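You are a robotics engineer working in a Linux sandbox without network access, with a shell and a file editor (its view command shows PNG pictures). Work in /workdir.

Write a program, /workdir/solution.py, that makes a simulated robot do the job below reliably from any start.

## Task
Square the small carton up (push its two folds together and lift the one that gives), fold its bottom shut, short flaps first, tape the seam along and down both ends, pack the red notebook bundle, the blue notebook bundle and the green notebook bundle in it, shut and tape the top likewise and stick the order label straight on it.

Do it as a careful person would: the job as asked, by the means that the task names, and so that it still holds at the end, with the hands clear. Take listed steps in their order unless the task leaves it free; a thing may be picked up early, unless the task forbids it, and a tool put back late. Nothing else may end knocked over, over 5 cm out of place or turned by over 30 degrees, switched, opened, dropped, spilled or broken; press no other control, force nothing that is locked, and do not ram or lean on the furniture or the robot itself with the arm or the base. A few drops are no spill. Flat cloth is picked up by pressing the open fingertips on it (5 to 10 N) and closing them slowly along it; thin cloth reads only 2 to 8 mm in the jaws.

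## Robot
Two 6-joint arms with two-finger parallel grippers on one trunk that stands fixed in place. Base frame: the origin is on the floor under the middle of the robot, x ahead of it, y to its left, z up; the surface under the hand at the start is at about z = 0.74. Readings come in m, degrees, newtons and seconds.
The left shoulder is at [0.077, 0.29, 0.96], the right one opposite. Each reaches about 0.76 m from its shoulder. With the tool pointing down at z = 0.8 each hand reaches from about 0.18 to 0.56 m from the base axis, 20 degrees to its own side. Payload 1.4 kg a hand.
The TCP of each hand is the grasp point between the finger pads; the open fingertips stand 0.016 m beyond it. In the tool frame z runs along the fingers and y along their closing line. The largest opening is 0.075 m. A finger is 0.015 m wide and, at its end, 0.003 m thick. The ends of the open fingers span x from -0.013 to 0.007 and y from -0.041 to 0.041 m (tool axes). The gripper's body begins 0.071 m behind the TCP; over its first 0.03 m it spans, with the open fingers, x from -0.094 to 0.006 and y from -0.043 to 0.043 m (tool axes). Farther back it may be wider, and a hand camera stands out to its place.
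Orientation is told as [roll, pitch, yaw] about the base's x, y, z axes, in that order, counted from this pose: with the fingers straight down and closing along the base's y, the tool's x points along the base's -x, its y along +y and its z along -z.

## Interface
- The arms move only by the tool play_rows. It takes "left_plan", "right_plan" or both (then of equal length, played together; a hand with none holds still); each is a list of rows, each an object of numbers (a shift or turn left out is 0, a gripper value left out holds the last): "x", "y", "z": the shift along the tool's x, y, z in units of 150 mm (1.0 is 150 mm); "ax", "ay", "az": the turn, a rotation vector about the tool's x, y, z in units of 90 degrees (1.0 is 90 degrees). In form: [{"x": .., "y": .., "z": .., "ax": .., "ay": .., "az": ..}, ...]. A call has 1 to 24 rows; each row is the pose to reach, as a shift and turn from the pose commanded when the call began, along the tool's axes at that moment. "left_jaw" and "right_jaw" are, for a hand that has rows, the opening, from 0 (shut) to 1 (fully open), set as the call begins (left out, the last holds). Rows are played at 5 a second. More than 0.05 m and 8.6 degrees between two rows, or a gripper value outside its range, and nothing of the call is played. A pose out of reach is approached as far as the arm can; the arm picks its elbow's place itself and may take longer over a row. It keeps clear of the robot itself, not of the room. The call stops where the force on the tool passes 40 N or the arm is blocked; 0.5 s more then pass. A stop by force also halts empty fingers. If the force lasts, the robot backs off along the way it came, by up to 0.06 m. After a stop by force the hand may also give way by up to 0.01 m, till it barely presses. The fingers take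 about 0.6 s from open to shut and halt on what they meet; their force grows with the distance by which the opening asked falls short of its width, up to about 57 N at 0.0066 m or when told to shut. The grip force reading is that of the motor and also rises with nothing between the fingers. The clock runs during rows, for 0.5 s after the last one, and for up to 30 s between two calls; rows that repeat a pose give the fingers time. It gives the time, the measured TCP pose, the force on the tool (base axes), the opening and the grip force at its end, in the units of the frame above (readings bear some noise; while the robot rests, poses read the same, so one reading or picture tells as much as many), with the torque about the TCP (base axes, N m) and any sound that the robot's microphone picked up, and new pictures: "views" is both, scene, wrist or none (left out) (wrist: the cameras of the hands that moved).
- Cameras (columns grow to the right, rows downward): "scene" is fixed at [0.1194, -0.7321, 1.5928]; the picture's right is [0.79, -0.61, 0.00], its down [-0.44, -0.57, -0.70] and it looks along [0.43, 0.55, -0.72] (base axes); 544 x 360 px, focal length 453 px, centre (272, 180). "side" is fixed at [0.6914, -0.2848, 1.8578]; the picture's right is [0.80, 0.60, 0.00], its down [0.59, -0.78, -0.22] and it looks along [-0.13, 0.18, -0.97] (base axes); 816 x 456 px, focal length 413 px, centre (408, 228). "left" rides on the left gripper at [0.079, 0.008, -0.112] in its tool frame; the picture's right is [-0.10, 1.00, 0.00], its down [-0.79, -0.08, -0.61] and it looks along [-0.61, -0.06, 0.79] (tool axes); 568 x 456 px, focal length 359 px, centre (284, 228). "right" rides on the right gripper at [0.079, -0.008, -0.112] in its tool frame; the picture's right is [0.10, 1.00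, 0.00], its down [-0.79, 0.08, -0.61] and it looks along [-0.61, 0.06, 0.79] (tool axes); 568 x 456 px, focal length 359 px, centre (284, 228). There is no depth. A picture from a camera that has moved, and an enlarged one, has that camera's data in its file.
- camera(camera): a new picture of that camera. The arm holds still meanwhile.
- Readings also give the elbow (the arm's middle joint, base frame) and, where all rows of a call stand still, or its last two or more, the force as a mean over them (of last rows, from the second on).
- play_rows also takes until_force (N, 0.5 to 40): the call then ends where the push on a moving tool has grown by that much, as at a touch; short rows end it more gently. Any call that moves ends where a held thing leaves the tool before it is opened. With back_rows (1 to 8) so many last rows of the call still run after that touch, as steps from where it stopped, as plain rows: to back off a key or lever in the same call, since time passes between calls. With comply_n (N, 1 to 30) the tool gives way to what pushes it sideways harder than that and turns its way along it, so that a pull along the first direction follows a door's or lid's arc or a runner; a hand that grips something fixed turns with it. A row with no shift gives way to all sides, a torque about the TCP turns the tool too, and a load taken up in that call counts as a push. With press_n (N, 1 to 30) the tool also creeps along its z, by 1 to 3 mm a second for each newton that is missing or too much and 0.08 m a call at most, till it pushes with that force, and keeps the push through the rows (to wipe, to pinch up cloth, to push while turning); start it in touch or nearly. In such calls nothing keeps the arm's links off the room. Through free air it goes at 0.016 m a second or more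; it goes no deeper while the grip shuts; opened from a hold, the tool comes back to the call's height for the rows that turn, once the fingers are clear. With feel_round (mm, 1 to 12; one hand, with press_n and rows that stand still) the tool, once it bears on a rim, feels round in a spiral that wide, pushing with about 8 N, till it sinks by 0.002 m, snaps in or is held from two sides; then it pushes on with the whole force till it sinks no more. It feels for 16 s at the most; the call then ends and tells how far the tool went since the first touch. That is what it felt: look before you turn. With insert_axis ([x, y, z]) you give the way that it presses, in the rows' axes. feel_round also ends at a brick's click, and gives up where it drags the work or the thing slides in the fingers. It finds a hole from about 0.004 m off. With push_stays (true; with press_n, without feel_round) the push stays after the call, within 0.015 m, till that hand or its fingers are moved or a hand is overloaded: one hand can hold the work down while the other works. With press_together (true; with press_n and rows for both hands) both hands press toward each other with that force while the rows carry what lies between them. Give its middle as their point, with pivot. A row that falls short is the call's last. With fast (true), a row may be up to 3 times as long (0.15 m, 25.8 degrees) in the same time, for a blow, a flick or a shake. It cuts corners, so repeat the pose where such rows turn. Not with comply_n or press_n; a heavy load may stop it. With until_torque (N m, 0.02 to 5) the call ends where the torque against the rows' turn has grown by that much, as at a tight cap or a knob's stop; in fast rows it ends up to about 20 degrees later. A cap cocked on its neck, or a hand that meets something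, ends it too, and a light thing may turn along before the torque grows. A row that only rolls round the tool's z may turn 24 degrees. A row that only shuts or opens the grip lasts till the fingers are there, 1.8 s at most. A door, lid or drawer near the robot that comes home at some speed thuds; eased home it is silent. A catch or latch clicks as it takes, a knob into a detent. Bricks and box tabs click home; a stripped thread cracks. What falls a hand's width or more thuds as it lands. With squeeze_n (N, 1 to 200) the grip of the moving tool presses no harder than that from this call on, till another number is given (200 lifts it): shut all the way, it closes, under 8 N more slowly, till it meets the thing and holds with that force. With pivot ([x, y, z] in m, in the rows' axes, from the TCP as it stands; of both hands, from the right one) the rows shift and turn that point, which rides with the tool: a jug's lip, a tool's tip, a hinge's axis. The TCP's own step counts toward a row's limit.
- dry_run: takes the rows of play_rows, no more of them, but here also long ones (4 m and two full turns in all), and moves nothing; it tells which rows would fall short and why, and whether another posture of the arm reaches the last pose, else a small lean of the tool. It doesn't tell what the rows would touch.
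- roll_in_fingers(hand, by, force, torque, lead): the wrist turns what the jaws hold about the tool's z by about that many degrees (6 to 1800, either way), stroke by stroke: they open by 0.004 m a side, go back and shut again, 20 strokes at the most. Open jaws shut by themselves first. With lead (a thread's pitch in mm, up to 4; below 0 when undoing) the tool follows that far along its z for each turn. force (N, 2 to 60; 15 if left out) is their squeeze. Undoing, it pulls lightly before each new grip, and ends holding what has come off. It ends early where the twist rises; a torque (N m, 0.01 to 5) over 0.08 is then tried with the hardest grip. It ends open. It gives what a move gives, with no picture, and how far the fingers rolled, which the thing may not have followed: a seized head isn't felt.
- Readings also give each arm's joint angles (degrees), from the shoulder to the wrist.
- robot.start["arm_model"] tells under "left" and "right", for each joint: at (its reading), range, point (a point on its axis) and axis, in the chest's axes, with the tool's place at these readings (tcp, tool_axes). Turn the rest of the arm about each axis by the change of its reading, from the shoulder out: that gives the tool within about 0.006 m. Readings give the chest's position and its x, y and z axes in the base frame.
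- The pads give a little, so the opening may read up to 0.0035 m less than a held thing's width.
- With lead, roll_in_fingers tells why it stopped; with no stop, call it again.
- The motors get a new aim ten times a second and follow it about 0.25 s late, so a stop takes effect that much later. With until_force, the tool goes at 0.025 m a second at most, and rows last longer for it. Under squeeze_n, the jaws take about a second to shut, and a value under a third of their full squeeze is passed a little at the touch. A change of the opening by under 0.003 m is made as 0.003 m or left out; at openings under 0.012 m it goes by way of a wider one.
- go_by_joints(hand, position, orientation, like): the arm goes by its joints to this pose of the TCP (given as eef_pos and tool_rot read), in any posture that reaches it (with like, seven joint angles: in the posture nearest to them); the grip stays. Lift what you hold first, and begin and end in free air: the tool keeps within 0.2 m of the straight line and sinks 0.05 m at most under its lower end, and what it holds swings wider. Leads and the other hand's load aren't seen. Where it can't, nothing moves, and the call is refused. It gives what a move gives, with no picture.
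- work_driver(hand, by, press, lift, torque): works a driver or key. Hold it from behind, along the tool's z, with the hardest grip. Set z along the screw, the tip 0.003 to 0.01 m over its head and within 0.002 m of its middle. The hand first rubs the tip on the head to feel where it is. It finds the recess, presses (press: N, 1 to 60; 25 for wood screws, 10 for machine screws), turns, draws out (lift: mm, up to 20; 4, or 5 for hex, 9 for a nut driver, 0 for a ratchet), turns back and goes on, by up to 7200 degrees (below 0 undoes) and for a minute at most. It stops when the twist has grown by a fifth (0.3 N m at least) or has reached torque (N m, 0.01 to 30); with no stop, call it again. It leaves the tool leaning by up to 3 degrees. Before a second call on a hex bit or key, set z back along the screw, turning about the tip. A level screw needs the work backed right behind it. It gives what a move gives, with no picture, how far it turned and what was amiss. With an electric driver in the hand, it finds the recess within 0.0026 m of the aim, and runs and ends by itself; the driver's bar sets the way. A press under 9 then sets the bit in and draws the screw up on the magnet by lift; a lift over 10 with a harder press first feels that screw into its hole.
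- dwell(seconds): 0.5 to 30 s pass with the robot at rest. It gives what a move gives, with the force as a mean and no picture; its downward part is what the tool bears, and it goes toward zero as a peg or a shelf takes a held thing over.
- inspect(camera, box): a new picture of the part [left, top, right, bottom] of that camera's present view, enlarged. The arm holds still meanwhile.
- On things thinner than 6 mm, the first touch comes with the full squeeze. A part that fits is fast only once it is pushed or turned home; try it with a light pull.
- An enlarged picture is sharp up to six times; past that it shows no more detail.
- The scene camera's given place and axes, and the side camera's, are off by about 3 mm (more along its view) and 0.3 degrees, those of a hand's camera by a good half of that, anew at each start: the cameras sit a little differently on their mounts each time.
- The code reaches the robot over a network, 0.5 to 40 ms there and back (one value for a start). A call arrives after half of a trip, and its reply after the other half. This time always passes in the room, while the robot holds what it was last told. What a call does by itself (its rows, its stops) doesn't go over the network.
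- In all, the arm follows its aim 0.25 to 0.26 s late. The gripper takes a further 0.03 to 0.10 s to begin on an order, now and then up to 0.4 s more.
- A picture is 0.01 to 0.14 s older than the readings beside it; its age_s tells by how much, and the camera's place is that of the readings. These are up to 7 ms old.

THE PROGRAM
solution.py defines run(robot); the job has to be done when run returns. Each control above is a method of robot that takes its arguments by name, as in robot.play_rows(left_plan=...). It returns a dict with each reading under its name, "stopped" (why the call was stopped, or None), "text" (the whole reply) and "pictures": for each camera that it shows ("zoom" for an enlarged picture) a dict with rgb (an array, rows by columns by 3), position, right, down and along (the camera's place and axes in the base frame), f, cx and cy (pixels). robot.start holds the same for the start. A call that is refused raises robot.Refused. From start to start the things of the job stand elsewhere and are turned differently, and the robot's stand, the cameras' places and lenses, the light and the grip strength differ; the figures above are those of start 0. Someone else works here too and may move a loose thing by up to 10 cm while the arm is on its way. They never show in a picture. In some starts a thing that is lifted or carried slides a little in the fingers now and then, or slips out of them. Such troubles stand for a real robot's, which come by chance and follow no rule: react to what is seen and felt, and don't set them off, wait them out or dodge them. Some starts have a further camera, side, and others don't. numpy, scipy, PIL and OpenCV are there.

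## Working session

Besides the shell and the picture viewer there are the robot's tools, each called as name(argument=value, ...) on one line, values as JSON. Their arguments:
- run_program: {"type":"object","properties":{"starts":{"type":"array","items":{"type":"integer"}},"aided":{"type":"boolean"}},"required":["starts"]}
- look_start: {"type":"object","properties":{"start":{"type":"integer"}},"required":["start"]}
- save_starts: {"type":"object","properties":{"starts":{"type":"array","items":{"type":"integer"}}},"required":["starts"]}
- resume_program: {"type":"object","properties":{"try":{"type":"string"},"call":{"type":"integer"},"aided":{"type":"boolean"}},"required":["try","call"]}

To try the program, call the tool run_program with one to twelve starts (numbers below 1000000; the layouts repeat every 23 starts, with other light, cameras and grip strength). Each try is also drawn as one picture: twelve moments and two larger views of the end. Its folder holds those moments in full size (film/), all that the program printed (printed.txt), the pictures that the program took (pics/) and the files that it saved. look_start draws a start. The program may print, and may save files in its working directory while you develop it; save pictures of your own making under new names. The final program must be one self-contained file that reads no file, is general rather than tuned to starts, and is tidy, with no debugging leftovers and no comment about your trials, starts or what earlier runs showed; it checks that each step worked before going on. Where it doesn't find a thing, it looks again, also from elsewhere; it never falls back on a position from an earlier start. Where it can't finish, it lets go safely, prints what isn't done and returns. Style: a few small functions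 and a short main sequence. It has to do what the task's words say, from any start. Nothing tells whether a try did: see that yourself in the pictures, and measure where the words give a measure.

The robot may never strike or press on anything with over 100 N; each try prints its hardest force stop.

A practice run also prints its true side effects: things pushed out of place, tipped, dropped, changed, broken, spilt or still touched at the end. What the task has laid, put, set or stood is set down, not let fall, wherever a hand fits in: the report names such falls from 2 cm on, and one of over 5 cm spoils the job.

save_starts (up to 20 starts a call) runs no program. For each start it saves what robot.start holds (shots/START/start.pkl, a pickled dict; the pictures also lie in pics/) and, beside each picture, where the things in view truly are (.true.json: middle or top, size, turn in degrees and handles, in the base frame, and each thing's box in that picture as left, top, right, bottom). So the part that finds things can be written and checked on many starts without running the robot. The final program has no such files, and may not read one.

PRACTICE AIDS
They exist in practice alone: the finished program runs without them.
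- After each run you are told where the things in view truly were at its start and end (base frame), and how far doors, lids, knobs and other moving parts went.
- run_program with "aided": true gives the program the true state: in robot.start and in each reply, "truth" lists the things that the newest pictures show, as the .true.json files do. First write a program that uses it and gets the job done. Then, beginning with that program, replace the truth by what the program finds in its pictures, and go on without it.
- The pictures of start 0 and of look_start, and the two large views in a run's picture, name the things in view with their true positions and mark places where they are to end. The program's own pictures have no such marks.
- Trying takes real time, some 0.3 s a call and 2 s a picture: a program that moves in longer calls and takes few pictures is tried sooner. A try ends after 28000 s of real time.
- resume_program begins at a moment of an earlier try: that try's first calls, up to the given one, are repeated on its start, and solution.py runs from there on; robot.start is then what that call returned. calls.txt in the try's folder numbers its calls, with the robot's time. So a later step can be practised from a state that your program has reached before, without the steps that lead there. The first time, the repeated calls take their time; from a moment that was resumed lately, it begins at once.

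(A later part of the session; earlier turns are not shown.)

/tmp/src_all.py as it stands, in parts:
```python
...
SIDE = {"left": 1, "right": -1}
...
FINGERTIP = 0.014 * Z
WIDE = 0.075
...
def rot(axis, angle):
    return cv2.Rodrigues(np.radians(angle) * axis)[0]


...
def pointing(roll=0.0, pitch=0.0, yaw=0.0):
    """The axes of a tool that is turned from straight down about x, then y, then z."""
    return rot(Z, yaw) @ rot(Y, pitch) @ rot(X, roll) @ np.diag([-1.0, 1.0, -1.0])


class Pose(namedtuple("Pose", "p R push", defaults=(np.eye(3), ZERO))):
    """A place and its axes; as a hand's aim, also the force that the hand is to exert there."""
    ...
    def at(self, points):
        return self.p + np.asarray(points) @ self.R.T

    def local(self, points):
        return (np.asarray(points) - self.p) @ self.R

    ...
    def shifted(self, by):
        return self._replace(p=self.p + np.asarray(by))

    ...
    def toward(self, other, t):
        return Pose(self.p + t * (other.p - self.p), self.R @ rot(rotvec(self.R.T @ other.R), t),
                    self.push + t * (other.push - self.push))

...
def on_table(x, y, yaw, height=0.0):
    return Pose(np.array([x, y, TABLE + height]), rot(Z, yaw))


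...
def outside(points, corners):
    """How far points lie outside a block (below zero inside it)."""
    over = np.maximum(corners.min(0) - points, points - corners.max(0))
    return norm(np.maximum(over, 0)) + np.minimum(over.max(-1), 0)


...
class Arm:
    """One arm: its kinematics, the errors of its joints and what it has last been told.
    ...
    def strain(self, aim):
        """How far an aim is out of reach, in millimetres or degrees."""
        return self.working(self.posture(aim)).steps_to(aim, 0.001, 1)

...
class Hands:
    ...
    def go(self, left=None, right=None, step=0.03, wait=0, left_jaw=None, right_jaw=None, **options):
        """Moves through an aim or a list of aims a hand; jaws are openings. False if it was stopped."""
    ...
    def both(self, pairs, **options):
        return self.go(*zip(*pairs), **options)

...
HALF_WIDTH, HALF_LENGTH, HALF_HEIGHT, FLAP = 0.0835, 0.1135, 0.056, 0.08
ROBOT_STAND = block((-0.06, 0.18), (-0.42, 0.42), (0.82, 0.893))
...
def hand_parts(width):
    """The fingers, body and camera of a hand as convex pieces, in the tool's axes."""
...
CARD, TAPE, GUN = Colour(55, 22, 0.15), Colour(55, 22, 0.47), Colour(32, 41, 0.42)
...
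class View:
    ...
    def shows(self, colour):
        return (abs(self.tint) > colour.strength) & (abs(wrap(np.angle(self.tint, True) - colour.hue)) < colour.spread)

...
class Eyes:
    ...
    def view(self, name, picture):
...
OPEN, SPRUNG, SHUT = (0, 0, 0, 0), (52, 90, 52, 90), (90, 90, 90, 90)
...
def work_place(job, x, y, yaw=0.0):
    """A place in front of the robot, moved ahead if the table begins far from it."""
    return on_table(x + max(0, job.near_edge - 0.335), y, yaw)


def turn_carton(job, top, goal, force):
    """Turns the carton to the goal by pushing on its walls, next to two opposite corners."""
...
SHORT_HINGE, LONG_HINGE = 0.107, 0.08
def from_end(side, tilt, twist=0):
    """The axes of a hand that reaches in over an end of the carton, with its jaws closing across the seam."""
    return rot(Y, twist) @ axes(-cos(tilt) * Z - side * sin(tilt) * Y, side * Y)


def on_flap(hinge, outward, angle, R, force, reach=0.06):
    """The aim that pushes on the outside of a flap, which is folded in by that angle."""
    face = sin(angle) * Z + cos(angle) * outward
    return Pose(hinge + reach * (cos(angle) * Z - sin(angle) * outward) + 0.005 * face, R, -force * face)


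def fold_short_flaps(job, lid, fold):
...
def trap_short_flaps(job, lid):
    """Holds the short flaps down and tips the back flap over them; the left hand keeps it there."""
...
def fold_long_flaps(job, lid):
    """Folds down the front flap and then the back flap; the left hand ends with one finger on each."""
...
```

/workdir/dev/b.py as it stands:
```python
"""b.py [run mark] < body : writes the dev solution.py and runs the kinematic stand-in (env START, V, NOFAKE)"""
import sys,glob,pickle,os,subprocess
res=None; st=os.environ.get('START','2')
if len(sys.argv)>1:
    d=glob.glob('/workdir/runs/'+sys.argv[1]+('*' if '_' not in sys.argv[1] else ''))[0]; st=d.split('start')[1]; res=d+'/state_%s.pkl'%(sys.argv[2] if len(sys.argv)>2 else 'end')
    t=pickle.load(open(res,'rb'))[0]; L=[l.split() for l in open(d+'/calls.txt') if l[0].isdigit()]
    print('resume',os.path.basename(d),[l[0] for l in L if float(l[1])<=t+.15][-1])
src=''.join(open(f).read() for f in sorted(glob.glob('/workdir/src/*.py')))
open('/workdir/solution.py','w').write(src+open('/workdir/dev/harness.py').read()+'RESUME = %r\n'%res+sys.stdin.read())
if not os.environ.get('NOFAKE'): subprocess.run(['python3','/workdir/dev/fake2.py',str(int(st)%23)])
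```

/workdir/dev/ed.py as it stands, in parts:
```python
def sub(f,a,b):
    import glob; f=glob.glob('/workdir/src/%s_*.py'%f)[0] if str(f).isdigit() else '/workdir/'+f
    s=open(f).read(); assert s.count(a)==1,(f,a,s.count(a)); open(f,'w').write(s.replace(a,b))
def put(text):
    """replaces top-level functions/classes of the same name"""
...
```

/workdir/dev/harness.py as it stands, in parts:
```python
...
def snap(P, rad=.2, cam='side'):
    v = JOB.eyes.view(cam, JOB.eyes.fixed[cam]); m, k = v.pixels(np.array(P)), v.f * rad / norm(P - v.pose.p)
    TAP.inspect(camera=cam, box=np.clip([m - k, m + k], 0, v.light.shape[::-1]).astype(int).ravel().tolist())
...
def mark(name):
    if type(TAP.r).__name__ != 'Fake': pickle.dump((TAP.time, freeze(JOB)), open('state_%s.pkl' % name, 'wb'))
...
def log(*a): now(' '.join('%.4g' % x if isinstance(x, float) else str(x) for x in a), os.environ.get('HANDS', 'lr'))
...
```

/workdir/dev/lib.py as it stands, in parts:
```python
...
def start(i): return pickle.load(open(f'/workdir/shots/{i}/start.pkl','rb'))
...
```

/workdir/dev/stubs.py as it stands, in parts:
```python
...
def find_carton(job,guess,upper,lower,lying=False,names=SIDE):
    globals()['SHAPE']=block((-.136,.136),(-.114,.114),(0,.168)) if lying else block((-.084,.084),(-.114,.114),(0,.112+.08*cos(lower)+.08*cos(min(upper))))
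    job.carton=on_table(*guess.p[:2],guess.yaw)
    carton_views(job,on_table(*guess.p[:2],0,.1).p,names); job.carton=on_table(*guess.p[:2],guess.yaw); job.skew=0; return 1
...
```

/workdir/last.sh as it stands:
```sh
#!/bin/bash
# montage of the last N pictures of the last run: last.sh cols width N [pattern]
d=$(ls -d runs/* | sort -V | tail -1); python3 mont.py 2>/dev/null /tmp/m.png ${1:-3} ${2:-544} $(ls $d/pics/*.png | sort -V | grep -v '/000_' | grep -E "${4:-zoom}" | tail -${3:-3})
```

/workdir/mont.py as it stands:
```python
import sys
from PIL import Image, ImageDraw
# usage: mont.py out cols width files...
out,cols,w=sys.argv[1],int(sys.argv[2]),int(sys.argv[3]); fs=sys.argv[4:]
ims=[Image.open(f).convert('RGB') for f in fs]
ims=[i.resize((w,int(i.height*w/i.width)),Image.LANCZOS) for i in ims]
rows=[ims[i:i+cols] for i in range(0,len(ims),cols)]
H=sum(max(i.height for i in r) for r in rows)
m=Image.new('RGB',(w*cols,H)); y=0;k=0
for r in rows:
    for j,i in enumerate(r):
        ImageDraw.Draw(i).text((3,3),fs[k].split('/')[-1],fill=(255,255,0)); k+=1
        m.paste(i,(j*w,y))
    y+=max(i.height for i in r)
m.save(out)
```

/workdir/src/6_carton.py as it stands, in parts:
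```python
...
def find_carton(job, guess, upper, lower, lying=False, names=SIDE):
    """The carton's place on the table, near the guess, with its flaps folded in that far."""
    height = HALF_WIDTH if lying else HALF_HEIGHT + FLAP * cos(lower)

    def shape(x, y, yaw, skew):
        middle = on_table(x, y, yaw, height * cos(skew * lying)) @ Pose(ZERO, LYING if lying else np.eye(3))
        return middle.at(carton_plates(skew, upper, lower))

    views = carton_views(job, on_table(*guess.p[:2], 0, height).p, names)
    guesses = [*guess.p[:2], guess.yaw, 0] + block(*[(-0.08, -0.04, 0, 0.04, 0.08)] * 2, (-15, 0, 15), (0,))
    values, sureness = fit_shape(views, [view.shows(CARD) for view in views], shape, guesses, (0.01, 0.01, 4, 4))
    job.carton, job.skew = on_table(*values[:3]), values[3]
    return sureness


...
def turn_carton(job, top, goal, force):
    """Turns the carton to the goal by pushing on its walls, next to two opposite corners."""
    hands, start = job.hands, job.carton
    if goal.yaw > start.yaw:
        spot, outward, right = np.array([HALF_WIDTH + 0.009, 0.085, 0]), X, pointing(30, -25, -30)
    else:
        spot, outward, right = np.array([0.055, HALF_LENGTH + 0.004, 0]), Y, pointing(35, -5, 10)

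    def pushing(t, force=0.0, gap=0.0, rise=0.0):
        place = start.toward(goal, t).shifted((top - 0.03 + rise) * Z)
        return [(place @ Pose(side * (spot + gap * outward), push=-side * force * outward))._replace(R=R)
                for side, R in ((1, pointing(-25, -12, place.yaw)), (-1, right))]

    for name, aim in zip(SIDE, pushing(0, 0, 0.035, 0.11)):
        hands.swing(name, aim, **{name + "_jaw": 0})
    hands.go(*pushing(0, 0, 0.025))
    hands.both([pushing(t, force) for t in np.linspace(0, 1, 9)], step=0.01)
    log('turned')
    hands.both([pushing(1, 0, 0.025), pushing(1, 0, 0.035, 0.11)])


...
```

```bash
cd /workdir && cut -c1-220 runs/065_start5/printed.txt | head -30; ./last.sh 3 500 6
```

```text
  find_carton 445s (0.434 -0.113 52.3) skew 0.6 sure 0.96 true [ 0.435 -0.115  0.876] [53.0] kbf=90 fbf=90 lbf=90 lw=89 rbf=90
turned kbf=90 fbf=90 lbf=90 lw=89 rbf=90 [ 0.376 -0.164  0.876] (-3.0, 90) l [ 0.424 -0.045  0.906] e[-1. -2.  4.] F[ 1. -0.  1.] r [ 0.316 -0.277  0.902] e[1. 1. 0.] F[ 2. -1.  0.]
  find_carton 469s (0.374 -0.163 -4.0) skew 0.6 sure 0.96 true [ 0.376 -0.164  0.876] [-3.0] kbf=90 fbf=90 lbf=90 lw=89 rbf=90
axle 0.2349 kbf=90 fbf=90 lbf=90 lw=89 rbf=90 [ 0.374 -0.167  0.876] (-3.0, 90) l [ 0.422 -0.048  0.885] e[-2.  1.  1.] F[-2.  9.  1.] r [ 0.409 -0.282  0.885] e[1. 1. 1.] F[ 2. -7.  0.]
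65 kbf=90 fbf=90 lbf=90 lw=89 rbf=90 [ 0.487 -0.211  0.886] (3.0, 18) l [ 0.488 -0.084  0.92 ] e[-12.  -1. -20.] F[ 4.  1. -1.] r [ 0.502 -0.32   0.939] e[ 3. -3. -0.] F[ 6. -9. -0.]
90 kbf=90 fbf=90 lbf=89 lw=89 rbf=89 [ 0.436 -0.206  0.824] (-1.0, 0) l [ 0.426 -0.086  0.86 ] e[-6. -4. -6.] F[3. 3. 3.] r [ 0.435 -0.322  0.862] e[ 3. -4. -4.] F[ 2. -4.  3.]
  find_carton 497s (0.435 -0.205 -1.0) skew -0.4 sure 0.96 true [ 0.436 -0.206  0.824] [-1.0] kbf=90 fbf=90 lbf=89 lw=89 rbf=89
axle 0.2453 kbf=90 lbf=89 lw=89 rbf=89 [ 0.437 -0.212  0.824] (-1.0, 0) l [ 0.475 -0.08   0.834] e[ 1.  8. -3.] F[-2. 11.  2.] r [ 0.47  -0.325  0.835] e[ 0. -2. -2.] F[ 5. -9.  0.]
65 kbf=90 fbf=90 lbf=89 lw=89 rbf=89 [ 0.435 -0.166  0.839] (1.0, 88) l [ 0.43  -0.04   0.872] e[ -5.   3. -18.] F[ 4.  4. -3.] r [ 0.434 -0.277  0.887] e[-1.  1. -2.] F[ 5. -7. -1.]
90 kbf=90 fbf=90 lbf=89 lw=89 rbf=89 [ 0.395 -0.164  0.797] (-3.0, 90) l [ 0.391 -0.043  0.831] e[ 5. -0. -2.] F[1. 6. 3.] r [ 0.385 -0.278  0.831] e[-2. -0. -2.] F[ 1. -4.  4.]
  find_carton 527s (0.393 -0.163 -3.2) skew 2.2 sure 0.90 true [ 0.395 -0.164  0.797] [-3.0] kbf=90 lbf=89 lw=89 rbf=89
flaps 0.0025 0.0025 kbf=90 lbf=89 lw=89 rbf=89 [ 0.395 -0.165  0.797] (-2.0, 90) l [ 0.398 -0.049  0.904] e[-1.  4. -3.] F[-3.  4. -0.] r [ 0.384 -0.274  0.904] e[-2. -2. -3.] F[ 1.  0. -0.]
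down kbf=90 lbf=89 lw=89 rbf=89 [ 0.375 -0.035  0.799] (0.0, 91) l [0.371 0.079 0.905] e[1. 5. 0.] F[0. 1. 1.] r [ 0.37  -0.146  0.905] e[-0. -1.  0.] F[-3. -1.  6.]
  find_carton 559s (0.376 -0.035 -1.0) skew 2.0 sure 0.88 true [ 0.377 -0.036  0.797] [0.0] kbf=90 fbf=90 lbf=89 lw=89
  seek 565s red bundle (0.507 0.313 -179.9)
over kbf=90 fbf=90 lbf=89 lw=89 [ 0.377 -0.036  0.797] (0.0, 90) l [ 0.366 -0.004  1.031] e[-1.  1. -1.] F[ 4. -4.  0.] r [ 0.331 -0.452  1.028] e[ 1. -2. -2.] F[-1.  2.  1.]
in kbf=90 fbf=90 lw=89 rbf=89 [ 0.379 -0.041  0.797] (-1.0, 90) l [ 0.368 -0.092  0.934] e[ 2. -2. -4.] F[-3.  2. -2.] r [ 0.331 -0.452  1.028] e[ 1. -2. -2.] F[-1.  1.  2.]
  seek 599s blue bundle (0.392 0.185 -85.1)
over kbf=90 fbf=90 lbf=89 lw=89 [ 0.379 -0.041  0.797] (-1.0, 90) l [ 0.368 -0.005  1.031] e[ 1. -1. -1.] F[-6.  6. -6.] r [ 0.331 -0.452  1.028] e[ 1. -2. -2.] F[0. 0. 1.]
in kbf=90 fbf=90 lbf=89 lw=89 [ 0.379 -0.041  0.797] (-1.0, 90) l [ 0.366 -0.034  0.937] e[-1.  1. -1.] F[ 2. -2. -1.] r [ 0.331 -0.452  1.028] e[ 1. -2. -2.] F[-0.  0.  2.]
  seek 634s green bundle (0.506 0.200 21.3)
over kbf=90 fbf=90 lbf=89 lw=89 rbf=89 [ 0.379 -0.041  0.797] (-1.0, 90) l [ 0.367 -0.004  1.034] e[0. 1. 2.] F[-2.  1. -3.] r [ 0.331 -0.452  1.028] e[ 1. -2. -2.] F[-1.  1.  0.]
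in kbf=90 fbf=90 lbf=89 lw=89 rbf=89 [ 0.379 -0.041  0.797] (-1.0, 90) l [0.368 0.022 0.932] e[ 0.  2. -5.] F[-6.  5. -4.] r [ 0.331 -0.452  1.028] e[ 1. -2. -2.] F[-0.  1.  1.]
  find_carton 668s (0.378 -0.040 -2.3) skew 2.5 sure 0.69 true [ 0.379 -0.041  0.797] [-1.0] kbf=90 fbf=90 lbf=89 lw=89 rbf=89
```

View /workdir/runs/065_start5/film.png

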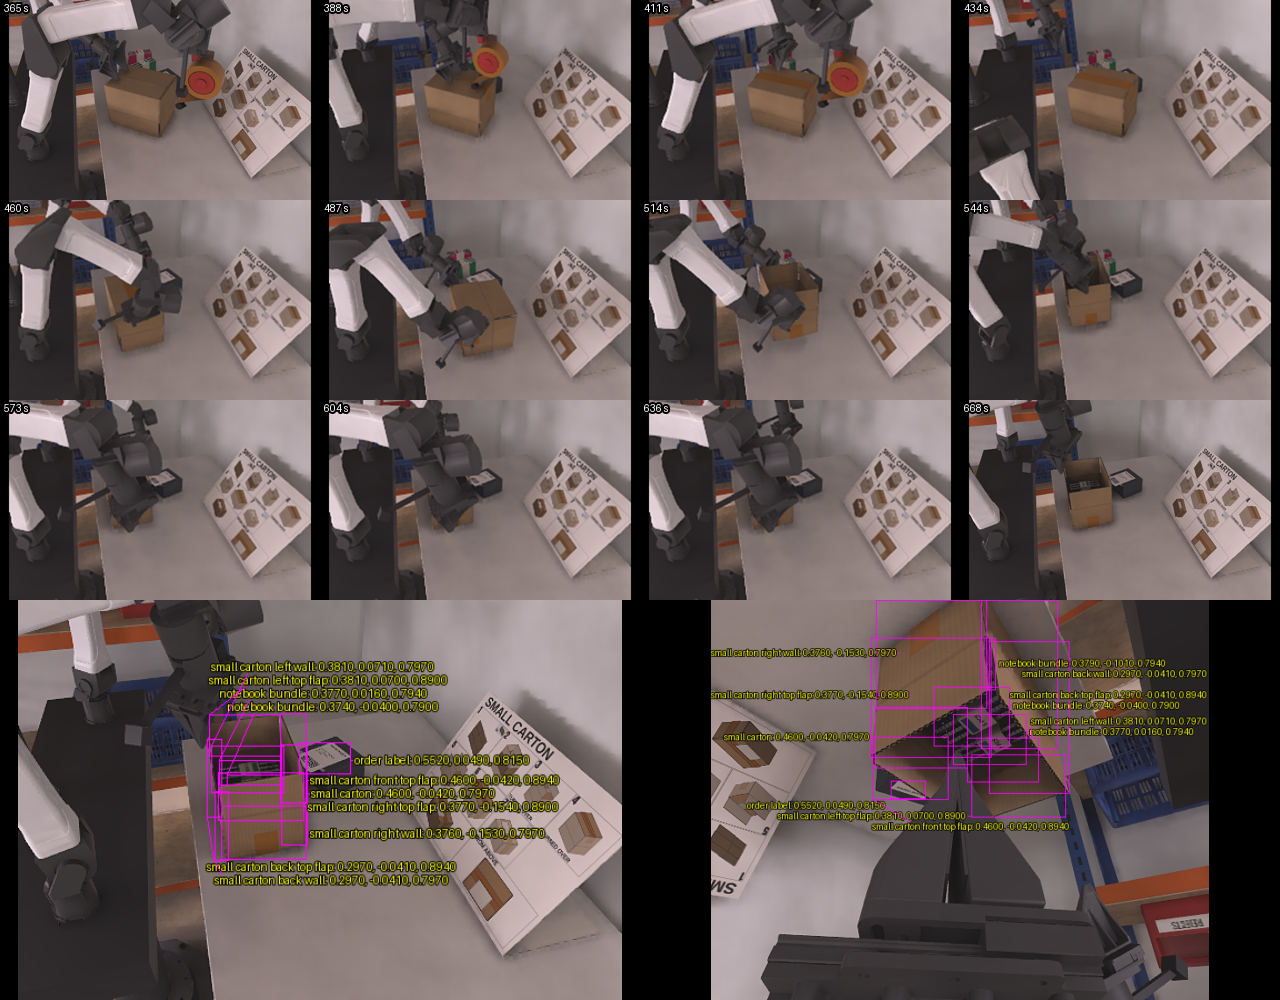

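View /tmp/m.png

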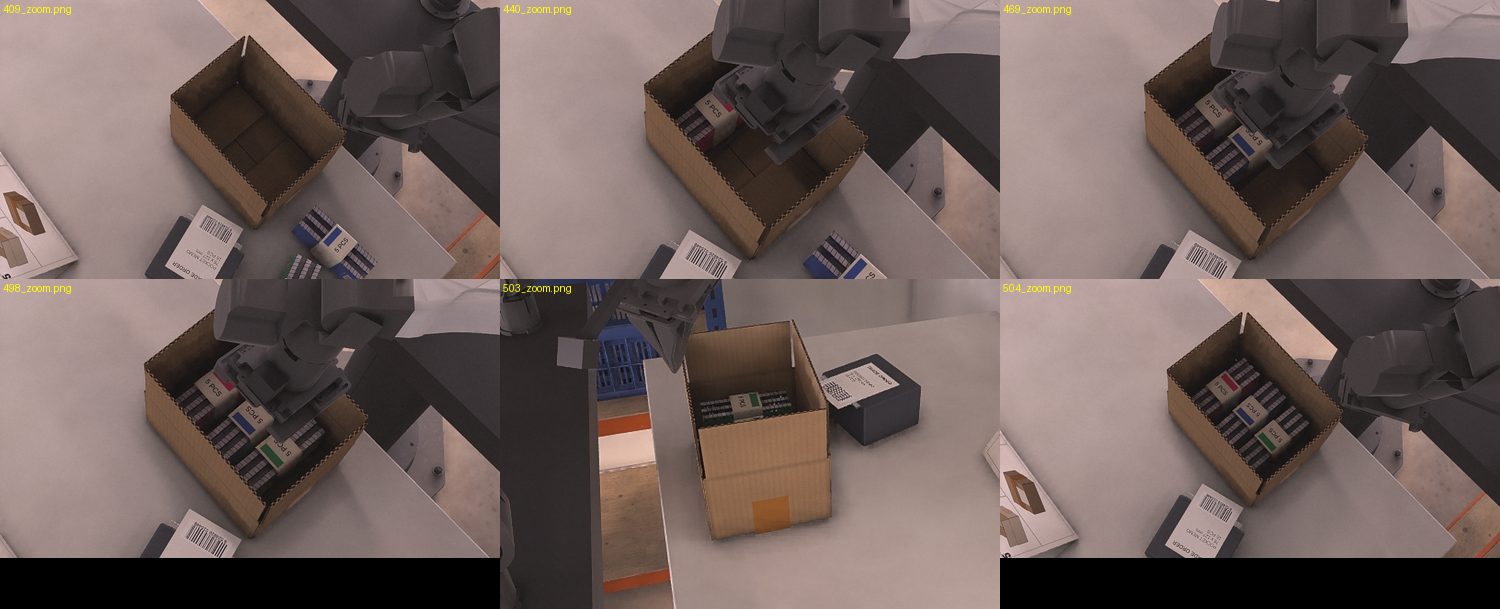

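```bash
cd /workdir && cat > /tmp/body.py <<'E'
def body(job):
    lid=job.carton.shifted(.113*Z)
    fold_short_flaps(job,lid,96); snap(lid.p); trap_short_flaps(job,lid); snap(lid.p); fold_long_flaps(job,lid); snap(lid.p)
    find_carton(job,job.carton,SPRUNG,90); mark('shut')
    place=work_place(job,.43,-.1,47); turn_carton(job,.113,place,2.5); find_carton(job,place,SPRUNG,90); mark('turned')
E
python3 dev/b.py 065 < /tmp/body.py; cat dev/fake2.py dev/stubs.py dev/all.sh
```

```text
fake 5 t=72
    body right turn_carton 19.9 [1063] 
resume 065_start5 449
"""kinematic stand-in for the dev solution.py: fake2.py start..."""
import sys,os,io,contextlib,traceback; sys.path.insert(0,'/workdir/dev')
import lib, numpy as np
S={'__name__':'sol'}; exec(compile(open('/workdir/solution.py').read(),'/workdir/solution.py','exec'),S)
globals().update({k:v for k,v in S.items() if k!='__name__'})
import base
def edges(parts): return np.vstack([((p[:,None]*t+p[None]*(1-t)).reshape(-1,3)) for p in parts for t in (0,.25,.5)])
class Fake:
    class Refused(Exception): pass
    def __init__(s,n):
        s.n=n; s.start=lib.start(n); s.start['truth']=lib.truths(n); s.a={h:Arm(h,s.start) for h in SIDE}; s.q={h:s.a[h].q for h in SIDE}; s.c={h:s.a[h].reading for h in SIDE}; s.w={h:.075 for h in SIDE}; s.t=0; s.warn={}
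        if RESUME:
            j=loadjob(RESUME); s.q={h:j.hands[h].told_q for h in SIDE}; s.c={h:j.hands[h].told for h in SIDE}; s.w={h:j.hands[h].width for h in SIDE}; s.a={h:j.hands[h] for h in SIDE}
        s.shown=dict(s.q)
    def note(s,kind,v,extra=''):
        k=(kind,'>'.join(f.name for f in traceback.extract_stack() if 'solution' in f.filename and f.name not in ('run','body','go','play','both','<genexpr>','call','<listcomp>','swing')))
        ln=[f.lineno for f in traceback.extract_stack() if 'solution' in f.filename and f.name==k[1].split('>')[-1]]
        if k not in s.warn or v>s.warn[k][0]: s.warn[k]=(v,ln,extra)
    def rep(s):
        r={k:v for k,v in s.start.items() if k!='arm_model'}; r['time']=s.t; r['stopped']=None; r['text']=''
        for h in SIDE:
            c=s.a[h].tool(s.shown[h]); r[h+'_eef_pos']=list(c.p); r[h+'_tool_rot']=list(base.to_rpy(c.R)); r[h+'_joint angles']=list(np.insert(s.shown[h],2,0)); r[h+'_width']=s.w[h]
        r['pictures']=dict(r['pictures'],zoom=r['pictures']['scene']); return r
    def play_rows(s,**kw):
        for h in SIDE:
            c0=s.c[h]
            if h+'_jaw' in kw: assert h+'_plan' in kw and 0<=kw[h+'_jaw']<=1; s.w[h]=kw[h+'_jaw']*0.075
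            for w in kw.get(h+'_plan',[]):
                c=c0@Pose(np.array([w[k] for k in 'xyz'])*0.15,rot(np.array([w['a'+k] for k in 'xyz']),90)); assert c.steps_to(s.c[h],.05,8.6)<1,'row too long'; s.c[h]=c
        s.t+=.5+.2*len(kw.get('left_plan') or kw['right_plan']); return s.rep()
    def camera(s,**k): return s.rep()
    inspect=dwell=camera
play=Hands.play
def checked(self,orders,options):
    F=self.robot.r; job=S['JOB']
    for rows in zip(*orders.values()):
        q={h:self[h].aim_q for h in SIDE}
        for arm,o in zip(orders,rows):
            q[arm.name]=o[1]; F.shown[arm.name]=o[1]-arm.error-arm.flex(o[1],o[0].push); a=norm(rotvec(arm.tool(o[1]).R.T@o[0].R))
            if a>4: F.note('relaxed '+arm.name,a,o[1].round())
            a=abs(o[1]-arm.error+arm.lead(o[1],o[0].push)-np.clip(o[1]-arm.error+arm.lead(o[1],o[0].push),*arm.limits.T)).max()
            if a>2: F.note('clipped '+arm.name,a,o[1].round())
        B={}
        for h in SIDE:
            k=type('K',(),{'chain':lambda _,q,a=self[h]:(lambda t,p,x:(t.p,t.R,p,x))(*a.chain(q))})(); w=options.get(h+'_jaw',F.w[h]/.075)*.075; B[h]=base.arm_balls(k,q[h],w)
            if self[h] in orders:
                g=base.box_gap(B[h],base.BODY).min()
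                if g<.012: F.note('body '+h,-g*1e3)
                H=self[h].tool(q[h]).at(np.vstack([outline(p) for p in hand_parts(w)])); g=min(outside(H,block((0,.125),(y-.06,y+.06),(.89,1.0))).min() for y in (.3,-.3))
                if g<.015: F.note('armbase '+h,-g*1e3)
                g=(B[h][:,2]-B[h][:,3]).min()-.74
                if g<-.011: F.note('table '+h,-g*1e3)
                if (B[h][:,1]+B[h][:,3]).max()>.5: F.note('shelf',(B[h][:,1]+B[h][:,3]).max())
                for nm,(P,C) in (S['obstacles'](job) if 'obstacles' in S else {}).items():
                    g=(outside(P.local(B[h][:,:3]),C)-B[h][:,3]).min()
                    if g<.004 and not (self[h].weight or {'pick','set_down'}&{f.name for f in traceback.extract_stack()}): F.note(nm+' '+h,-g*1e3)
        stack={f.name for f in traceback.extract_stack()}
        if norm(self.right.point)>.1:
            G=self.right.tool(q['right'])@Pose(FINGERTIP)@gun_grip(.19,20,180).inverse(); GB=np.c_[G.at(S['GUNB'][:,:3]),S['GUNB'][:,3]]
            g=base.ball_gap(GB,B['left'])
            if g<.015: F.note('gun left',-g*1e3)
            g=base.box_gap(GB,base.BODY).min()
            if g<.015: F.note('gun body',-g*1e3)
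            g=G.at(np.vstack([GUN_ROLL,GUN_NOSE,GUN_HANDLE]))[:,2].min()-.74
            if g<.02: F.note('gun table',-g*1e3)
            if 'swing' in stack: B['right']=np.vstack([B['right'],GB])
        if 'swing' in stack and job.carton is not None and 'SHAPE' in S:
            for arm in orders:
                b=B[arm.name]; g=(outside(job.carton.local(b[:,:3]),S['SHAPE'])-b[:,3]).min()
                if g<.012: F.note('carton '+arm.name,-g*1e3)
        g=base.ball_gap(B['left'],B['right'])
        if g<.012: F.note('arms',-g*1e3)
    return play(self,orders,options)
Hands.play=checked
if os.path.exists('/workdir/dev/stubs.py'): exec(open('/workdir/dev/stubs.py').read(),S)
for n in sys.argv[1:]:
    F=Fake(int(n)); out=io.StringIO()
    try:
        with contextlib.redirect_stdout(out): S['run'](F)
    except Exception as e: print('CRASH',repr(e),[(f.lineno,f.line[:80]) for f in traceback.extract_tb(e.__traceback__)][-3:])
    print('fake',n,'t=%.0f'%F.t,*[l for l in out.getvalue().split('\n') if os.environ.get('V') or 'FAILED' in l],sep='\n' if os.environ.get('V') else ' ')
    for k,v in F.warn.items(): print('   ',*k,'%.3g'%v[0],*v[1:])
def calibrate(eyes, views, flat): return flat, 0
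def circle_views(job, name, target): return []
GUNS={14:(.863,-.605,16),18:(.663,-.456,10),21:(.584,-.587,-7),22:(.713,-.666,21),2:(.615,-.603,10),5:(.628,-.72,-6),9:(.627,-.696,-6)}
def fit_flat(views):
    if JOB.flat: return np.r_[JOB.flat.p[:2],JOB.flat.yaw],1
    T=TAP.start['truth']; t=next(t for t in T if t['name']=='small carton left wall'); b=next(t for t in T if t['name']=='small carton back wall'); u=unit(np.subtract(t['centre'],b['centre']))
    return np.r_[(t['centre']-.11*u)[:2],heading(u)-90],1
def fit_gun(view):
    t=tr('red tape gun')
    if JOB.gun is not None: return np.r_[JOB.gun.p[:2],JOB.gun.yaw],1
    return np.array(GUNS.get(TAP.r.n) or (np.r_[(t['handles'][0]-rot(Z,t['yaw'])@[-.23,.0435,0])[:2],t['yaw']] if t else GUNS[2])),1
def fit_label(view): t=tr('order label'); return np.r_[t['centre'][:2],t['yaw']+90],1
def fit_bundle(view,c):
    if c in JOB.bundles: return np.r_[JOB.bundles[c].p[:2],JOB.bundles[c].yaw],1
    B=[t for t in TAP.start['truth'] if t['name']=='notebook bundle']+[dict(centre=[.35,.33],yaw=90),dict(centre=[.5,.33],yaw=90)]; t=B[list(BUNDLE_COLOURS).index(c)]; return np.r_[t['centre'][:2],t['yaw']+90],1
def table_edge(views,n,*a): return {14:(.385,.39),22:(.288,.286),9:(.234,.29)}.get(TAP.r.n,(.235,.34))[int(n[1])]
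def find_carton(job,guess,upper,lower,lying=False,names=SIDE):
    globals()['SHAPE']=block((-.136,.136),(-.114,.114),(0,.168)) if lying else block((-.084,.084),(-.114,.114),(0,.112+.08*cos(lower)+.08*cos(min(upper))))
    job.carton=on_table(*guess.p[:2],guess.yaw)
    carton_views(job,on_table(*guess.p[:2],0,.1).p,names); job.carton=on_table(*guess.p[:2],guess.yaw); job.skew=0; return 1
Eyes.take=lambda s,n:None
Eyes.enlarged=lambda s,*a:[]
Hands.grip0=Hands.grip
def grip(s,name,w,**k): return s.grip0(name,w or (.0435 if name=='left' else .021),**k) if 'pick' in [f.name for f in traceback.extract_stack()] else s.grip0(name,w,**k)
Hands.grip=grip
GUNB = np.array([(0, 0, n, .014) for n in (-.016, .016)] + [(-.03, .018, 0, .028), (-.103, .063, 0, .056)] + [(a, .0435, 0, .018) for a in (-.17, -.2, -.23, -.255, -.278)])
#!/bin/bash
# fake check on all layouts, only the lines that differ
cd /workdir; python3 dev/fake2.py $(seq 0 11) > /tmp/fa.txt & python3 dev/fake2.py $(seq 12 22) > /tmp/fb.txt; wait
cat /tmp/fa.txt /tmp/fb.txt | awk '/^fake/{n=$2; if(NF>3)print; next}{k=$1" "$2" "$3; if($1=="arms"||$1=="shelf"){k=$1" "$2;v=$3}else v=$4; if($1=="CRASH")print; else a[k]=a[k]" "n":"int(v)}END{for(k in a)print k, substr(a[k],1,110)}' | cut -c1-230
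```

```bash
cd /workdir && cat dev/lib.py dev/ed.py && cat > /tmp/s.py <<'E'
import sys; sys.path.insert(0,'dev')
from lib import *
st=start(5); A=Arm('right',st)
def edges(parts): return np.vstack([((p[:,None]*t+p[None]*(1-t)).reshape(-1,3)) for p in parts for t in np.linspace(0,.5,7)])
H=edges(hand_parts(0))-FINGERTIP
res=[]
for r,p,y in product((-15,0,15,30,45),(-40,-25,-10,5),(-30,0,30,50,70,90)):
    R=pointing(r,p,y); worst=[0,0,1]
    for top,s0 in ((.113,on_table(.375,-.04,0)),(.192,on_table(.385,-.12,0))):
        for t in (0,.5,1):
            place=s0.toward(on_table(.43,-.1,47),t).shifted((top-.03)*Z)
            P=place.at([-HALF_WIDTH,-.085,0]); loc=place.local(P+H@R.T)
            m=(abs(loc[:,1])<HALF_LENGTH)&(loc[:,2]<.03+.052)
            over=(loc[m,0]+HALF_WIDTH-np.maximum(0,loc[m,2]-.03)*1.19).max()
            P2=place.at([-HALF_WIDTH-.034,-.085,0])
            worst=[max(worst[0],over),max(worst[1],A.strain(Pose(P,R)),A.strain(Pose(P2+.11*Z,R))),min(worst[2],outside(P2+H@R.T,ROBOT_STAND).min())]
    if worst[1]<6 and worst[2]>.015: res.append((round(worst[0],4),r,p,y,round(worst[1],1),round(worst[2],3)))
print(*sorted(res)[:14],sep='\n')
E
python3 /tmp/s.py
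```

```text
"""offline: the concatenated source as a namespace"""
import glob,pickle,json,os,sys
os.environ['OMP_NUM_THREADS']='1'
SRC=''.join(open(f).read() for f in sorted(glob.glob('/workdir/src/*.py')))
open('/tmp/src_all.py','w').write(SRC); exec(compile(SRC,'/tmp/src_all.py','exec'))
from PIL import Image
np.set_printoptions(precision=3,suppress=True,linewidth=170)
def start(i): return pickle.load(open(f'/workdir/shots/{i}/start.pkl','rb'))
def thing(T,name): return next((t for t in T if t['name']==name),None)
def truths(n):
    T={}
    for m in (n%23,n%23+23,n%23+46):
        for f in glob.glob(f'/workdir/shots/{m}/pics/*.true.json'):
            for t in json.load(open(f))['things']: T[(t['name'],str(np.round(t.get('centre',[0]),2)))]=t
    return list(T.values())
def show(ims,cols=3,out='/tmp/m.png'):
    h=max(i.shape[0] for i in ims); w=max(i.shape[1] for i in ims); cols=min(cols,len(ims))
    m=np.zeros((h*((len(ims)+cols-1)//cols),w*cols,3),np.uint8)
    for k,i in enumerate(ims): m[k//cols*h:k//cols*h+i.shape[0],k%cols*w:k%cols*w+i.shape[1]]=i if i.ndim==3 else i[...,None]
    Image.fromarray(m).save(out)
class Still:
    def __init__(s,st): s.start=st
exec('class Tap:pass\ndef freeze'+open('/workdir/dev/harness.py').read().split('def freeze')[1].split('# --')[0])
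def sub(f,a,b):
    import glob; f=glob.glob('/workdir/src/%s_*.py'%f)[0] if str(f).isdigit() else '/workdir/'+f
    s=open(f).read(); assert s.count(a)==1,(f,a,s.count(a)); open(f,'w').write(s.replace(a,b))
def put(text):
    """replaces top-level functions/classes of the same name"""
    import glob,re
    for blk in re.split(r'\n\n\n(?=def |class )',text.strip('\n')):
        name=re.match(r'(?:def|class) (\w+)',blk).group(1); hit=0
        for f in glob.glob('/workdir/src/*.py'):
            s=open(f).read(); m=re.search(r'^(?:def|class) %s\b.*?(?=\n\n\n|\n?\Z)'%name,s,re.S|re.M)
            if m: open(f,'w').write(s[:m.start()]+blk+s[m.end():]); hit=1; last=(f,blk)
        if not hit:
            s=open(last[0]).read(); open(last[0],'w').write(s.replace(last[1],last[1]+'\n\n\n'+blk)); last=(last[0],blk)
def drop(*names):
    import glob,re
    for f in glob.glob('/workdir/src/*.py'):
        s=open(f).read()
        for name in names: s=re.sub(r'\n\n\n(?:def|class) %s\b.*?(?=\n\n\n|\n?\Z)'%name,'',s,flags=re.S)
        open(f,'w').write(s)
(np.float64(0.0147), 0, -40, 90, np.float64(2.8), np.float64(0.032))
(np.float64(0.0171), 15, -40, 70, np.float64(5.3), np.float64(0.03))
(np.float64(0.0187), 0, -25, 90, np.float64(2.0), np.float64(0.032))
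(np.float64(0.0279), 15, -10, -30, np.float64(0.0), np.float64(0.017))
(np.float64(0.0292), 0, -10, 90, np.float64(2.7), np.float64(0.032))
(np.float64(0.0321), 0, -10, -30, np.float64(0.1), np.float64(0.027))
(np.float64(0.0325), 0, -10, 50, np.float64(0.1), np.float64(0.027))
(np.float64(0.0328), 0, -10, 0, np.float64(0.1), np.float64(0.027))
(np.float64(0.0328), 0, -10, 70, np.float64(0.5), np.float64(0.028))
(np.float64(0.033), 0, -10, 30, np.float64(0.0), np.float64(0.027))
(np.float64(0.0365), 15, -10, 0, np.float64(0.1), np.float64(0.017))
(np.float64(0.0365), 30, 5, -30, np.float64(0.1), np.float64(0.025))
(np.float64(0.0402), -15, -10, 30, np.float64(0.1), np.float64(0.017))
(np.float64(0.0437), 15, -10, 30, np.float64(3.7), np.float64(0.017))
```

```bash
cd /workdir && python3 - <<'E'
import sys; sys.path.insert(0,'dev')
from ed import *
sub(6,"X, pointing(30, -25, -30)","X, pointing(0, -40, 90)")
sub(6,"[view.shows(CARD) for view in views], shape","[ndimage.binary_fill_holes(view.shows(CARD)) for view in views], shape")
E
python3 dev/b.py 065 < /tmp/body.py
```

```text
fake 5 t=69
resume 065_start5 449
```

resume_program(try="065_start5", call=449, aided=true)

```text
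start 5: the program ran to its end; ended at 738 s after 39 calls; force stops 1, the hardest at 41 N; side effects: none; picture: runs/066_start5/film.png
truly, at the start (base frame, m): small carton middle [0.47, -0.159, 0.742], turned -86.0 degrees; notebook bundle middle [0.351, 0.031, 0.786], turned 10.0 degrees; small carton inside top [0.421, -0.162, 0.823], turned -86.0 degrees; notebook bundle middle [0.39, 0.181, 0.786], turned -175.0 degrees; notebook bundle middle [0.502, 0.194, 0.786], turned -68.0 degrees; order label middle [0.552, 0.049, 0.815], turned -72.0 degrees; small carton left bottom flap middle [0.376, -0.135, 0.748], turned to 0.0 degrees (shut 90.0, open 0.0); small carton front bottom flap middle [0.374, -0.166, 0.742], turned to 0.0 degrees (shut 90.0, open 0.0); small carton left wall middle [0.468, -0.129, 0.748], turned to 2.0 degrees (shut 90.0, open 0.0); small carton back bottom flap middle [0.385, -0.325, 0.751], turned to 0.0 degrees (shut 90.0, open 0.0); small carton right bottom flap middle [0.391, -0.355, 0.745], turned to -0.0 degrees (shut 90.0, open 0.0); small carton left top flap middle [0.56, -0.122, 0.748], turned to 0.0 degrees (shut 90.0, open 0.0); small carton back wall middle [0.482, -0.318, 0.751], turned to 178.0 degrees (shut 90.0, open 0.0); small carton front top flap middle [0.566, -0.152, 0.742], turned to 0.0 degrees (shut 90.0, open 0.0); small carton right wall middle [0.484, -0.348, 0.745], turned to 2.0 degrees (shut 90.0, open 0.0); label feeder middle [0.576, 0.057, 0.777], turned -72.0 degrees
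truly, at the end (base frame, m): small carton middle [0.423, -0.008, 0.797], turned -44.0 degrees; notebook bundle middle [0.412, -0.11, 0.793], turned 136.0 degrees; notebook bundle middle [0.364, -0.073, 0.79], turned -42.0 degrees; notebook bundle middle [0.324, -0.032, 0.793], turned -43.0 degrees; order label middle [0.552, 0.049, 0.815], turned -72.0 degrees; small carton front top flap middle [0.409, -0.023, 0.888], turned to 29.8 degrees (shut 90.0, open 0.0); small carton left top flap middle [0.317, -0.018, 0.851], turned to 87.0 degrees (shut 90.0, open 0.0); small carton back top flap middle [0.325, -0.115, 0.889], turned to 27.8 degrees (shut 90.0, open 0.0); small carton left wall middle [0.287, 0.009, 0.797], turned to 88.6 degrees (shut 90.0, open 0.0); small carton right top flap middle [0.418, -0.119, 0.851], turned to 86.9 degrees (shut 90.0, open 0.0); small carton back wall middle [0.312, -0.129, 0.797], turned to 91.4 degrees (shut 90.0, open 0.0); small carton left bottom flap middle [0.317, -0.018, 0.745], turned to 89.7 degrees (shut 90.0, open 0.0); small carton right wall middle [0.448, -0.146, 0.797], turned to 88.6 degrees (shut 90.0, open 0.0); small carton front bottom flap middle [0.395, -0.038, 0.742], turned to 90.0 degrees (shut 90.0, open 0.0); small carton back bottom flap middle [0.34, -0.099, 0.742], turned to 90.0 degrees (shut 90.0, open 0.0); label feeder middle [0.576, 0.057, 0.777], turned -72.0 degrees
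truly, parts that move: small carton left bottom flap turns from 90 (shut) to 0 (open) degrees: 0 at the start, 0 to 90 on the way, 89.7 at the end; small carton front bottom flap turns from 90 (shut) to 0 (open) degrees: 0 at the start, 0 to 90.3 on the way, 90 at the end; small carton left wall turns from 90 (shut) to 0 (open) degrees: 2 at the start, 2 to 89.2 on the way, 88.6 at the end; small carton back bottom flap turns from 90 (shut) to 0 (open) degrees: 0 at the start, 0 to 90.3 on the way, 90 at the end; small carton right bottom flap turns from 90 (shut) to 0 (open) degrees: -0 at the start, -0 to 90 on the way, 89.7 at the end; small carton left top flap turns from 90 (shut) to 0 (open) degrees: 0 at the start, 0 to 95.8 on the way, 87 at the end; small carton back wall turns from 90 (shut) to 0 (open) degrees: 178 at the start, 90.8 to 178 on the way, 91.4 at the end; small carton front top flap turns from 90 (shut) to 0 (open) degrees: 0 at the start, 0 to 55.1 on the way, 29.8 at the end
short fbf=90 lbf=89 ltf=95 lw=89 rbf=89 rtf=95 [ 0.379 -0.041  0.797] (-1.0, 90) l [0.388 0.004 0.853] e[ 9. -3.  6.] F[0. 1. 5.] r [ 0.382 -0.085  0.852] e[6. 2. 4.] F[4. 0. 6.]
down fbf=90 lbf=89 ltf=95 lw=89 rbf=89 rtf=95 [ 0.379 -0.041  0.797] (-1.0, 90) l [0.475 0.017 0.877] e[ 1. -1.  2.] F[ 4. -1.  4.] r [ 0.463 -0.104  0.874] e[-6.  1. -1.] F[ 1. -3.  7.]
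  NOTE 688 stopped in row 3 (right hand) the held thing left the tool; the commanded pose is now the measured one
pinch 0.0025 fbf=90 ftf=54 lbf=89 ltf=88 lw=88 rbf=89 rtf=87 [ 0.375 -0.039  0.797] (-2.0, 90) l [0.449 0.033 0.863] e[-3. -6.  6.] F[ 2. -4.  7.] r [ 0.451 -0.111  0.87 ] e[1. 4. 5.] F[-2. -1.  0.]
  NOTE 698 stopped in row 19 (right hand) the force on the tool passed its limit at 41 N (the readings are from after the stop); the commanded pose is n
front kbf=90 ktf=40 fbf=90 ftf=55 lbf=89 ltf=88 lw=88 rtf=87 [ 0.413 -0.022  0.797] (7.0, 90) l [0.475 0.057 0.863] e[0. 0. 0.] F[ 1. -0. -0.] r [ 0.372 -0.006  0.909] e[0. 0. 0.] F[-5. -3.  5.]
out kbf=90 ktf=40 fbf=90 ftf=33 lbf=89 ltf=87 lw=88 rtf=87 [ 0.413 -0.022  0.797] (7.0, 90) l [0.462 0.1   0.87 ] e[ 2. -4.  6.] F[ 0. -3. -4.] r [ 0.367 -0.007  0.903] e[-5. -2. -6.] F[-4. -3.  2.]
shut kbf=90 ktf=59 fbf=90 ftf=38 lbf=89 ltf=95 lw=88 rbf=89 rtf=88 [ 0.385 -0.018  0.797] (20.0, 90) l [0.41  0.039 0.865] e[42.  3.  7.] F[ 3.  2. 13.] r [ 0.363 -0.008  0.897] e[ -9.  -2. -12.] F[-4. -4.  1.]
  find_carton 718s (0.365 -0.020 23.8) skew 0.0 sure 0.92 true [ 0.365 -0.023  0.797] [24.0] kbf=90 ktf=27 fbf=90 ftf=30 lbf=89 ltf=87 lw=88 rbf=89 rtf=86
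turned kbf=90 ktf=27 fbf=90 ftf=29 lbf=89 ltf=87 lw=88 rbf=89 rtf=86 [ 0.367 -0.068  0.797] (46.0, 90) l [0.423 0.019 0.825] e[-8. -6.  2.] F[-2.  5. -0.] r [ 0.438 -0.217  0.831] e[9. 9. 8.] F[-6.  3.  0.]
  find_carton 738s (0.365 -0.068 46.5) skew -1.0 sure 0.89 true [ 0.367 -0.068  0.797] [46.0] kbf=90 ktf=27 fbf=90 ftf=29 lbf=89 ltf=87 lw=88 rtf=86
```

```bash
cd /workdir && cut -c1-220 runs/066_start5/printed.txt | head -4; ./last.sh 4 400 8
```

```text
short fbf=90 lbf=89 ltf=95 lw=89 rbf=89 rtf=95 [ 0.379 -0.041  0.797] (-1.0, 90) l [0.388 0.004 0.853] e[ 9. -3.  6.] F[0. 1. 5.] r [ 0.382 -0.085  0.852] e[6. 2. 4.] F[4. 0. 6.]
down fbf=90 lbf=89 ltf=95 lw=89 rbf=89 rtf=95 [ 0.379 -0.041  0.797] (-1.0, 90) l [0.475 0.017 0.877] e[ 1. -1.  2.] F[ 4. -1.  4.] r [ 0.463 -0.104  0.874] e[-6.  1. -1.] F[ 1. -3.  7.]
  NOTE 688 stopped in row 3 (right hand) the held thing left the tool; the commanded pose is now the measured one
pinch 0.0025 fbf=90 ftf=54 lbf=89 ltf=88 lw=88 rbf=89 rtf=87 [ 0.375 -0.039  0.797] (-2.0, 90) l [0.449 0.033 0.863] e[-3. -6.  6.] F[ 2. -4.  7.] r [ 0.451 -0.111  0.87 ] e[1. 4. 5.] F[-2. -1.  0.]
```

View /tmp/m.png

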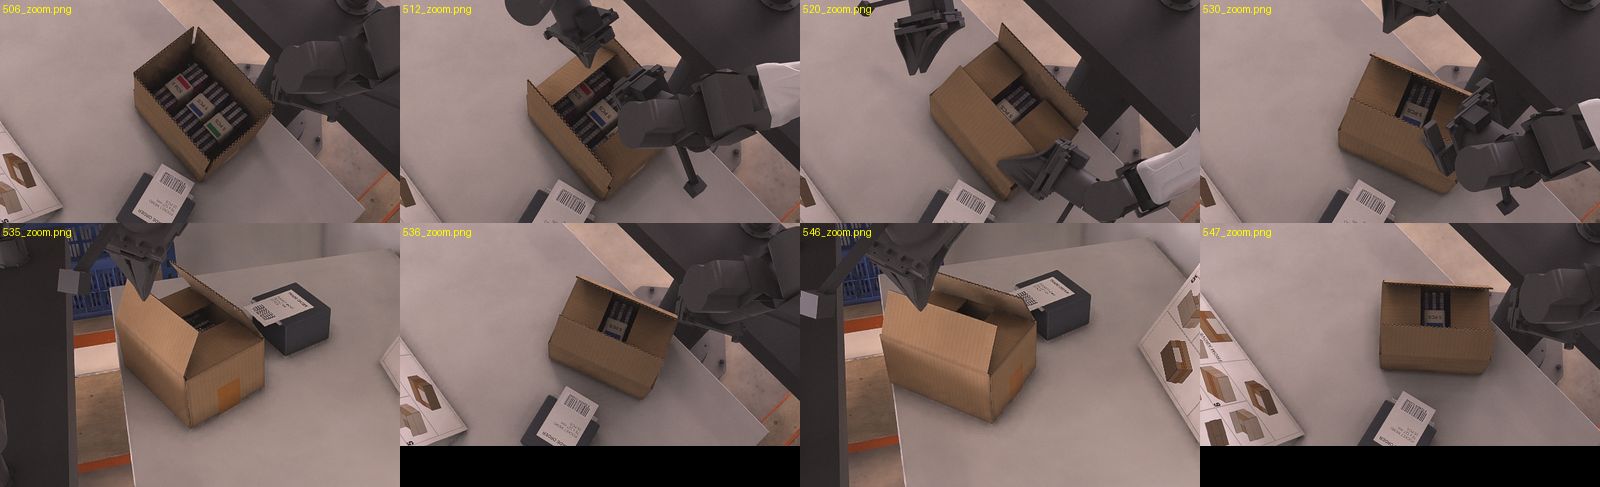

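```bash
cd /workdir && grep -n -B2 -A2 "left the tool" runs/066_start5/calls.txt | cut -c1-200; cp -r src /tmp/src_pinch; python3 - <<'E'
import sys; sys.path.insert(0,'dev')
from ed import *
put('''
def straddling(lid, twist, opening, inward, beside=0.008, height=0.0, force=0.0, tilt=55):
    """The aims at which each hand has one finger on a short flap and the other behind the back flap."""
    finger = np.array([0.078 - beside, 0, height]) + rot(Y, twist) @ X * opening / 2
    return [lid @ Pose(finger + side * (SHORT_HINGE - inward) * Y, from_end(side, tilt, twist), -force * Z) for side in SIDE.values()]


def trap_short_flaps(job, lid):
    """Holds the short flaps down and tips the back flap over them, which keeps them there."""
    hands = job.hands
    hands.go(*straddling(lid, -25, WIDE, 0.045, 0.03, 0.085, tilt=45), left_jaw=WIDE, right_jaw=WIDE, wait=1)
    hands.both([straddling(lid, -25, WIDE, 0.04, 0.02, 0.05), straddling(lid, -25, WIDE, 0.045, 0.02, -0.003, 4),
                straddling(lid, -35, WIDE, 0.045, 0.014, 0, 4)], step=0.012)
    log('down')
    for twist, opening, force in ((-40, 0.05, 3), (-50, 0.03, 3), (-55, 0.012, 3), (-55, 0.035, 1)):
        hands.go(*straddling(lid, twist, opening, 0.04, force=force), step=0.005, left_jaw=opening, right_jaw=opening, wait=1)
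        log('trap')
    hands.go(*straddling(lid, -45, 0.035, -0.03, height=0.005), step=0.015)
    log('out')


def fold_long_flaps(job, lid):
    """Folds the back flap down with the left hand and the front flap with the right one."""
    def folded(back, front, force, apart=0.0):
        return [lid @ on_flap(side * (LONG_HINGE * X + apart * Y), side * X, angle, from_end(side, 45, twist), force, 0.055)
                for side, angle, twist in ((1, back, -10), (-1, front, -25))]

    job.hands.go(*folded(0, -25, 0, 0.15), left_jaw=0, right_jaw=0)
    job.hands.go(*folded(0, -25, 0))
    log('beside')
    job.hands.both([folded(25, 0, 0), folded(45, 25, 2), folded(55, 50, 3)], step=0.008)
    log('half')
    job.hands.both([folded(72, 72, 4, 0.02), folded(90, 90, 8, 0.03)], step=0.008, wait=3)
    log('shut')
    job.hands.both([folded(70, 70, 0, 0.03), folded(40, 40, 0, 0.03), [aim.shifted(0.06 * Z) for aim in folded(30, 30, 0, 0.06)]])
''')
E
python3 dev/b.py 065 < /tmp/body.py
```

```text
fake 5 t=59
resume 065_start5 449
```

```bash
cd /workdir && sed -i 's/folded(0, -25, 0/folded(-10, -25, 0/' src/7_shut.py && python3 dev/b.py 065 < /tmp/body.py
```

```text
fake 5 t=60
resume 065_start5 449
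```

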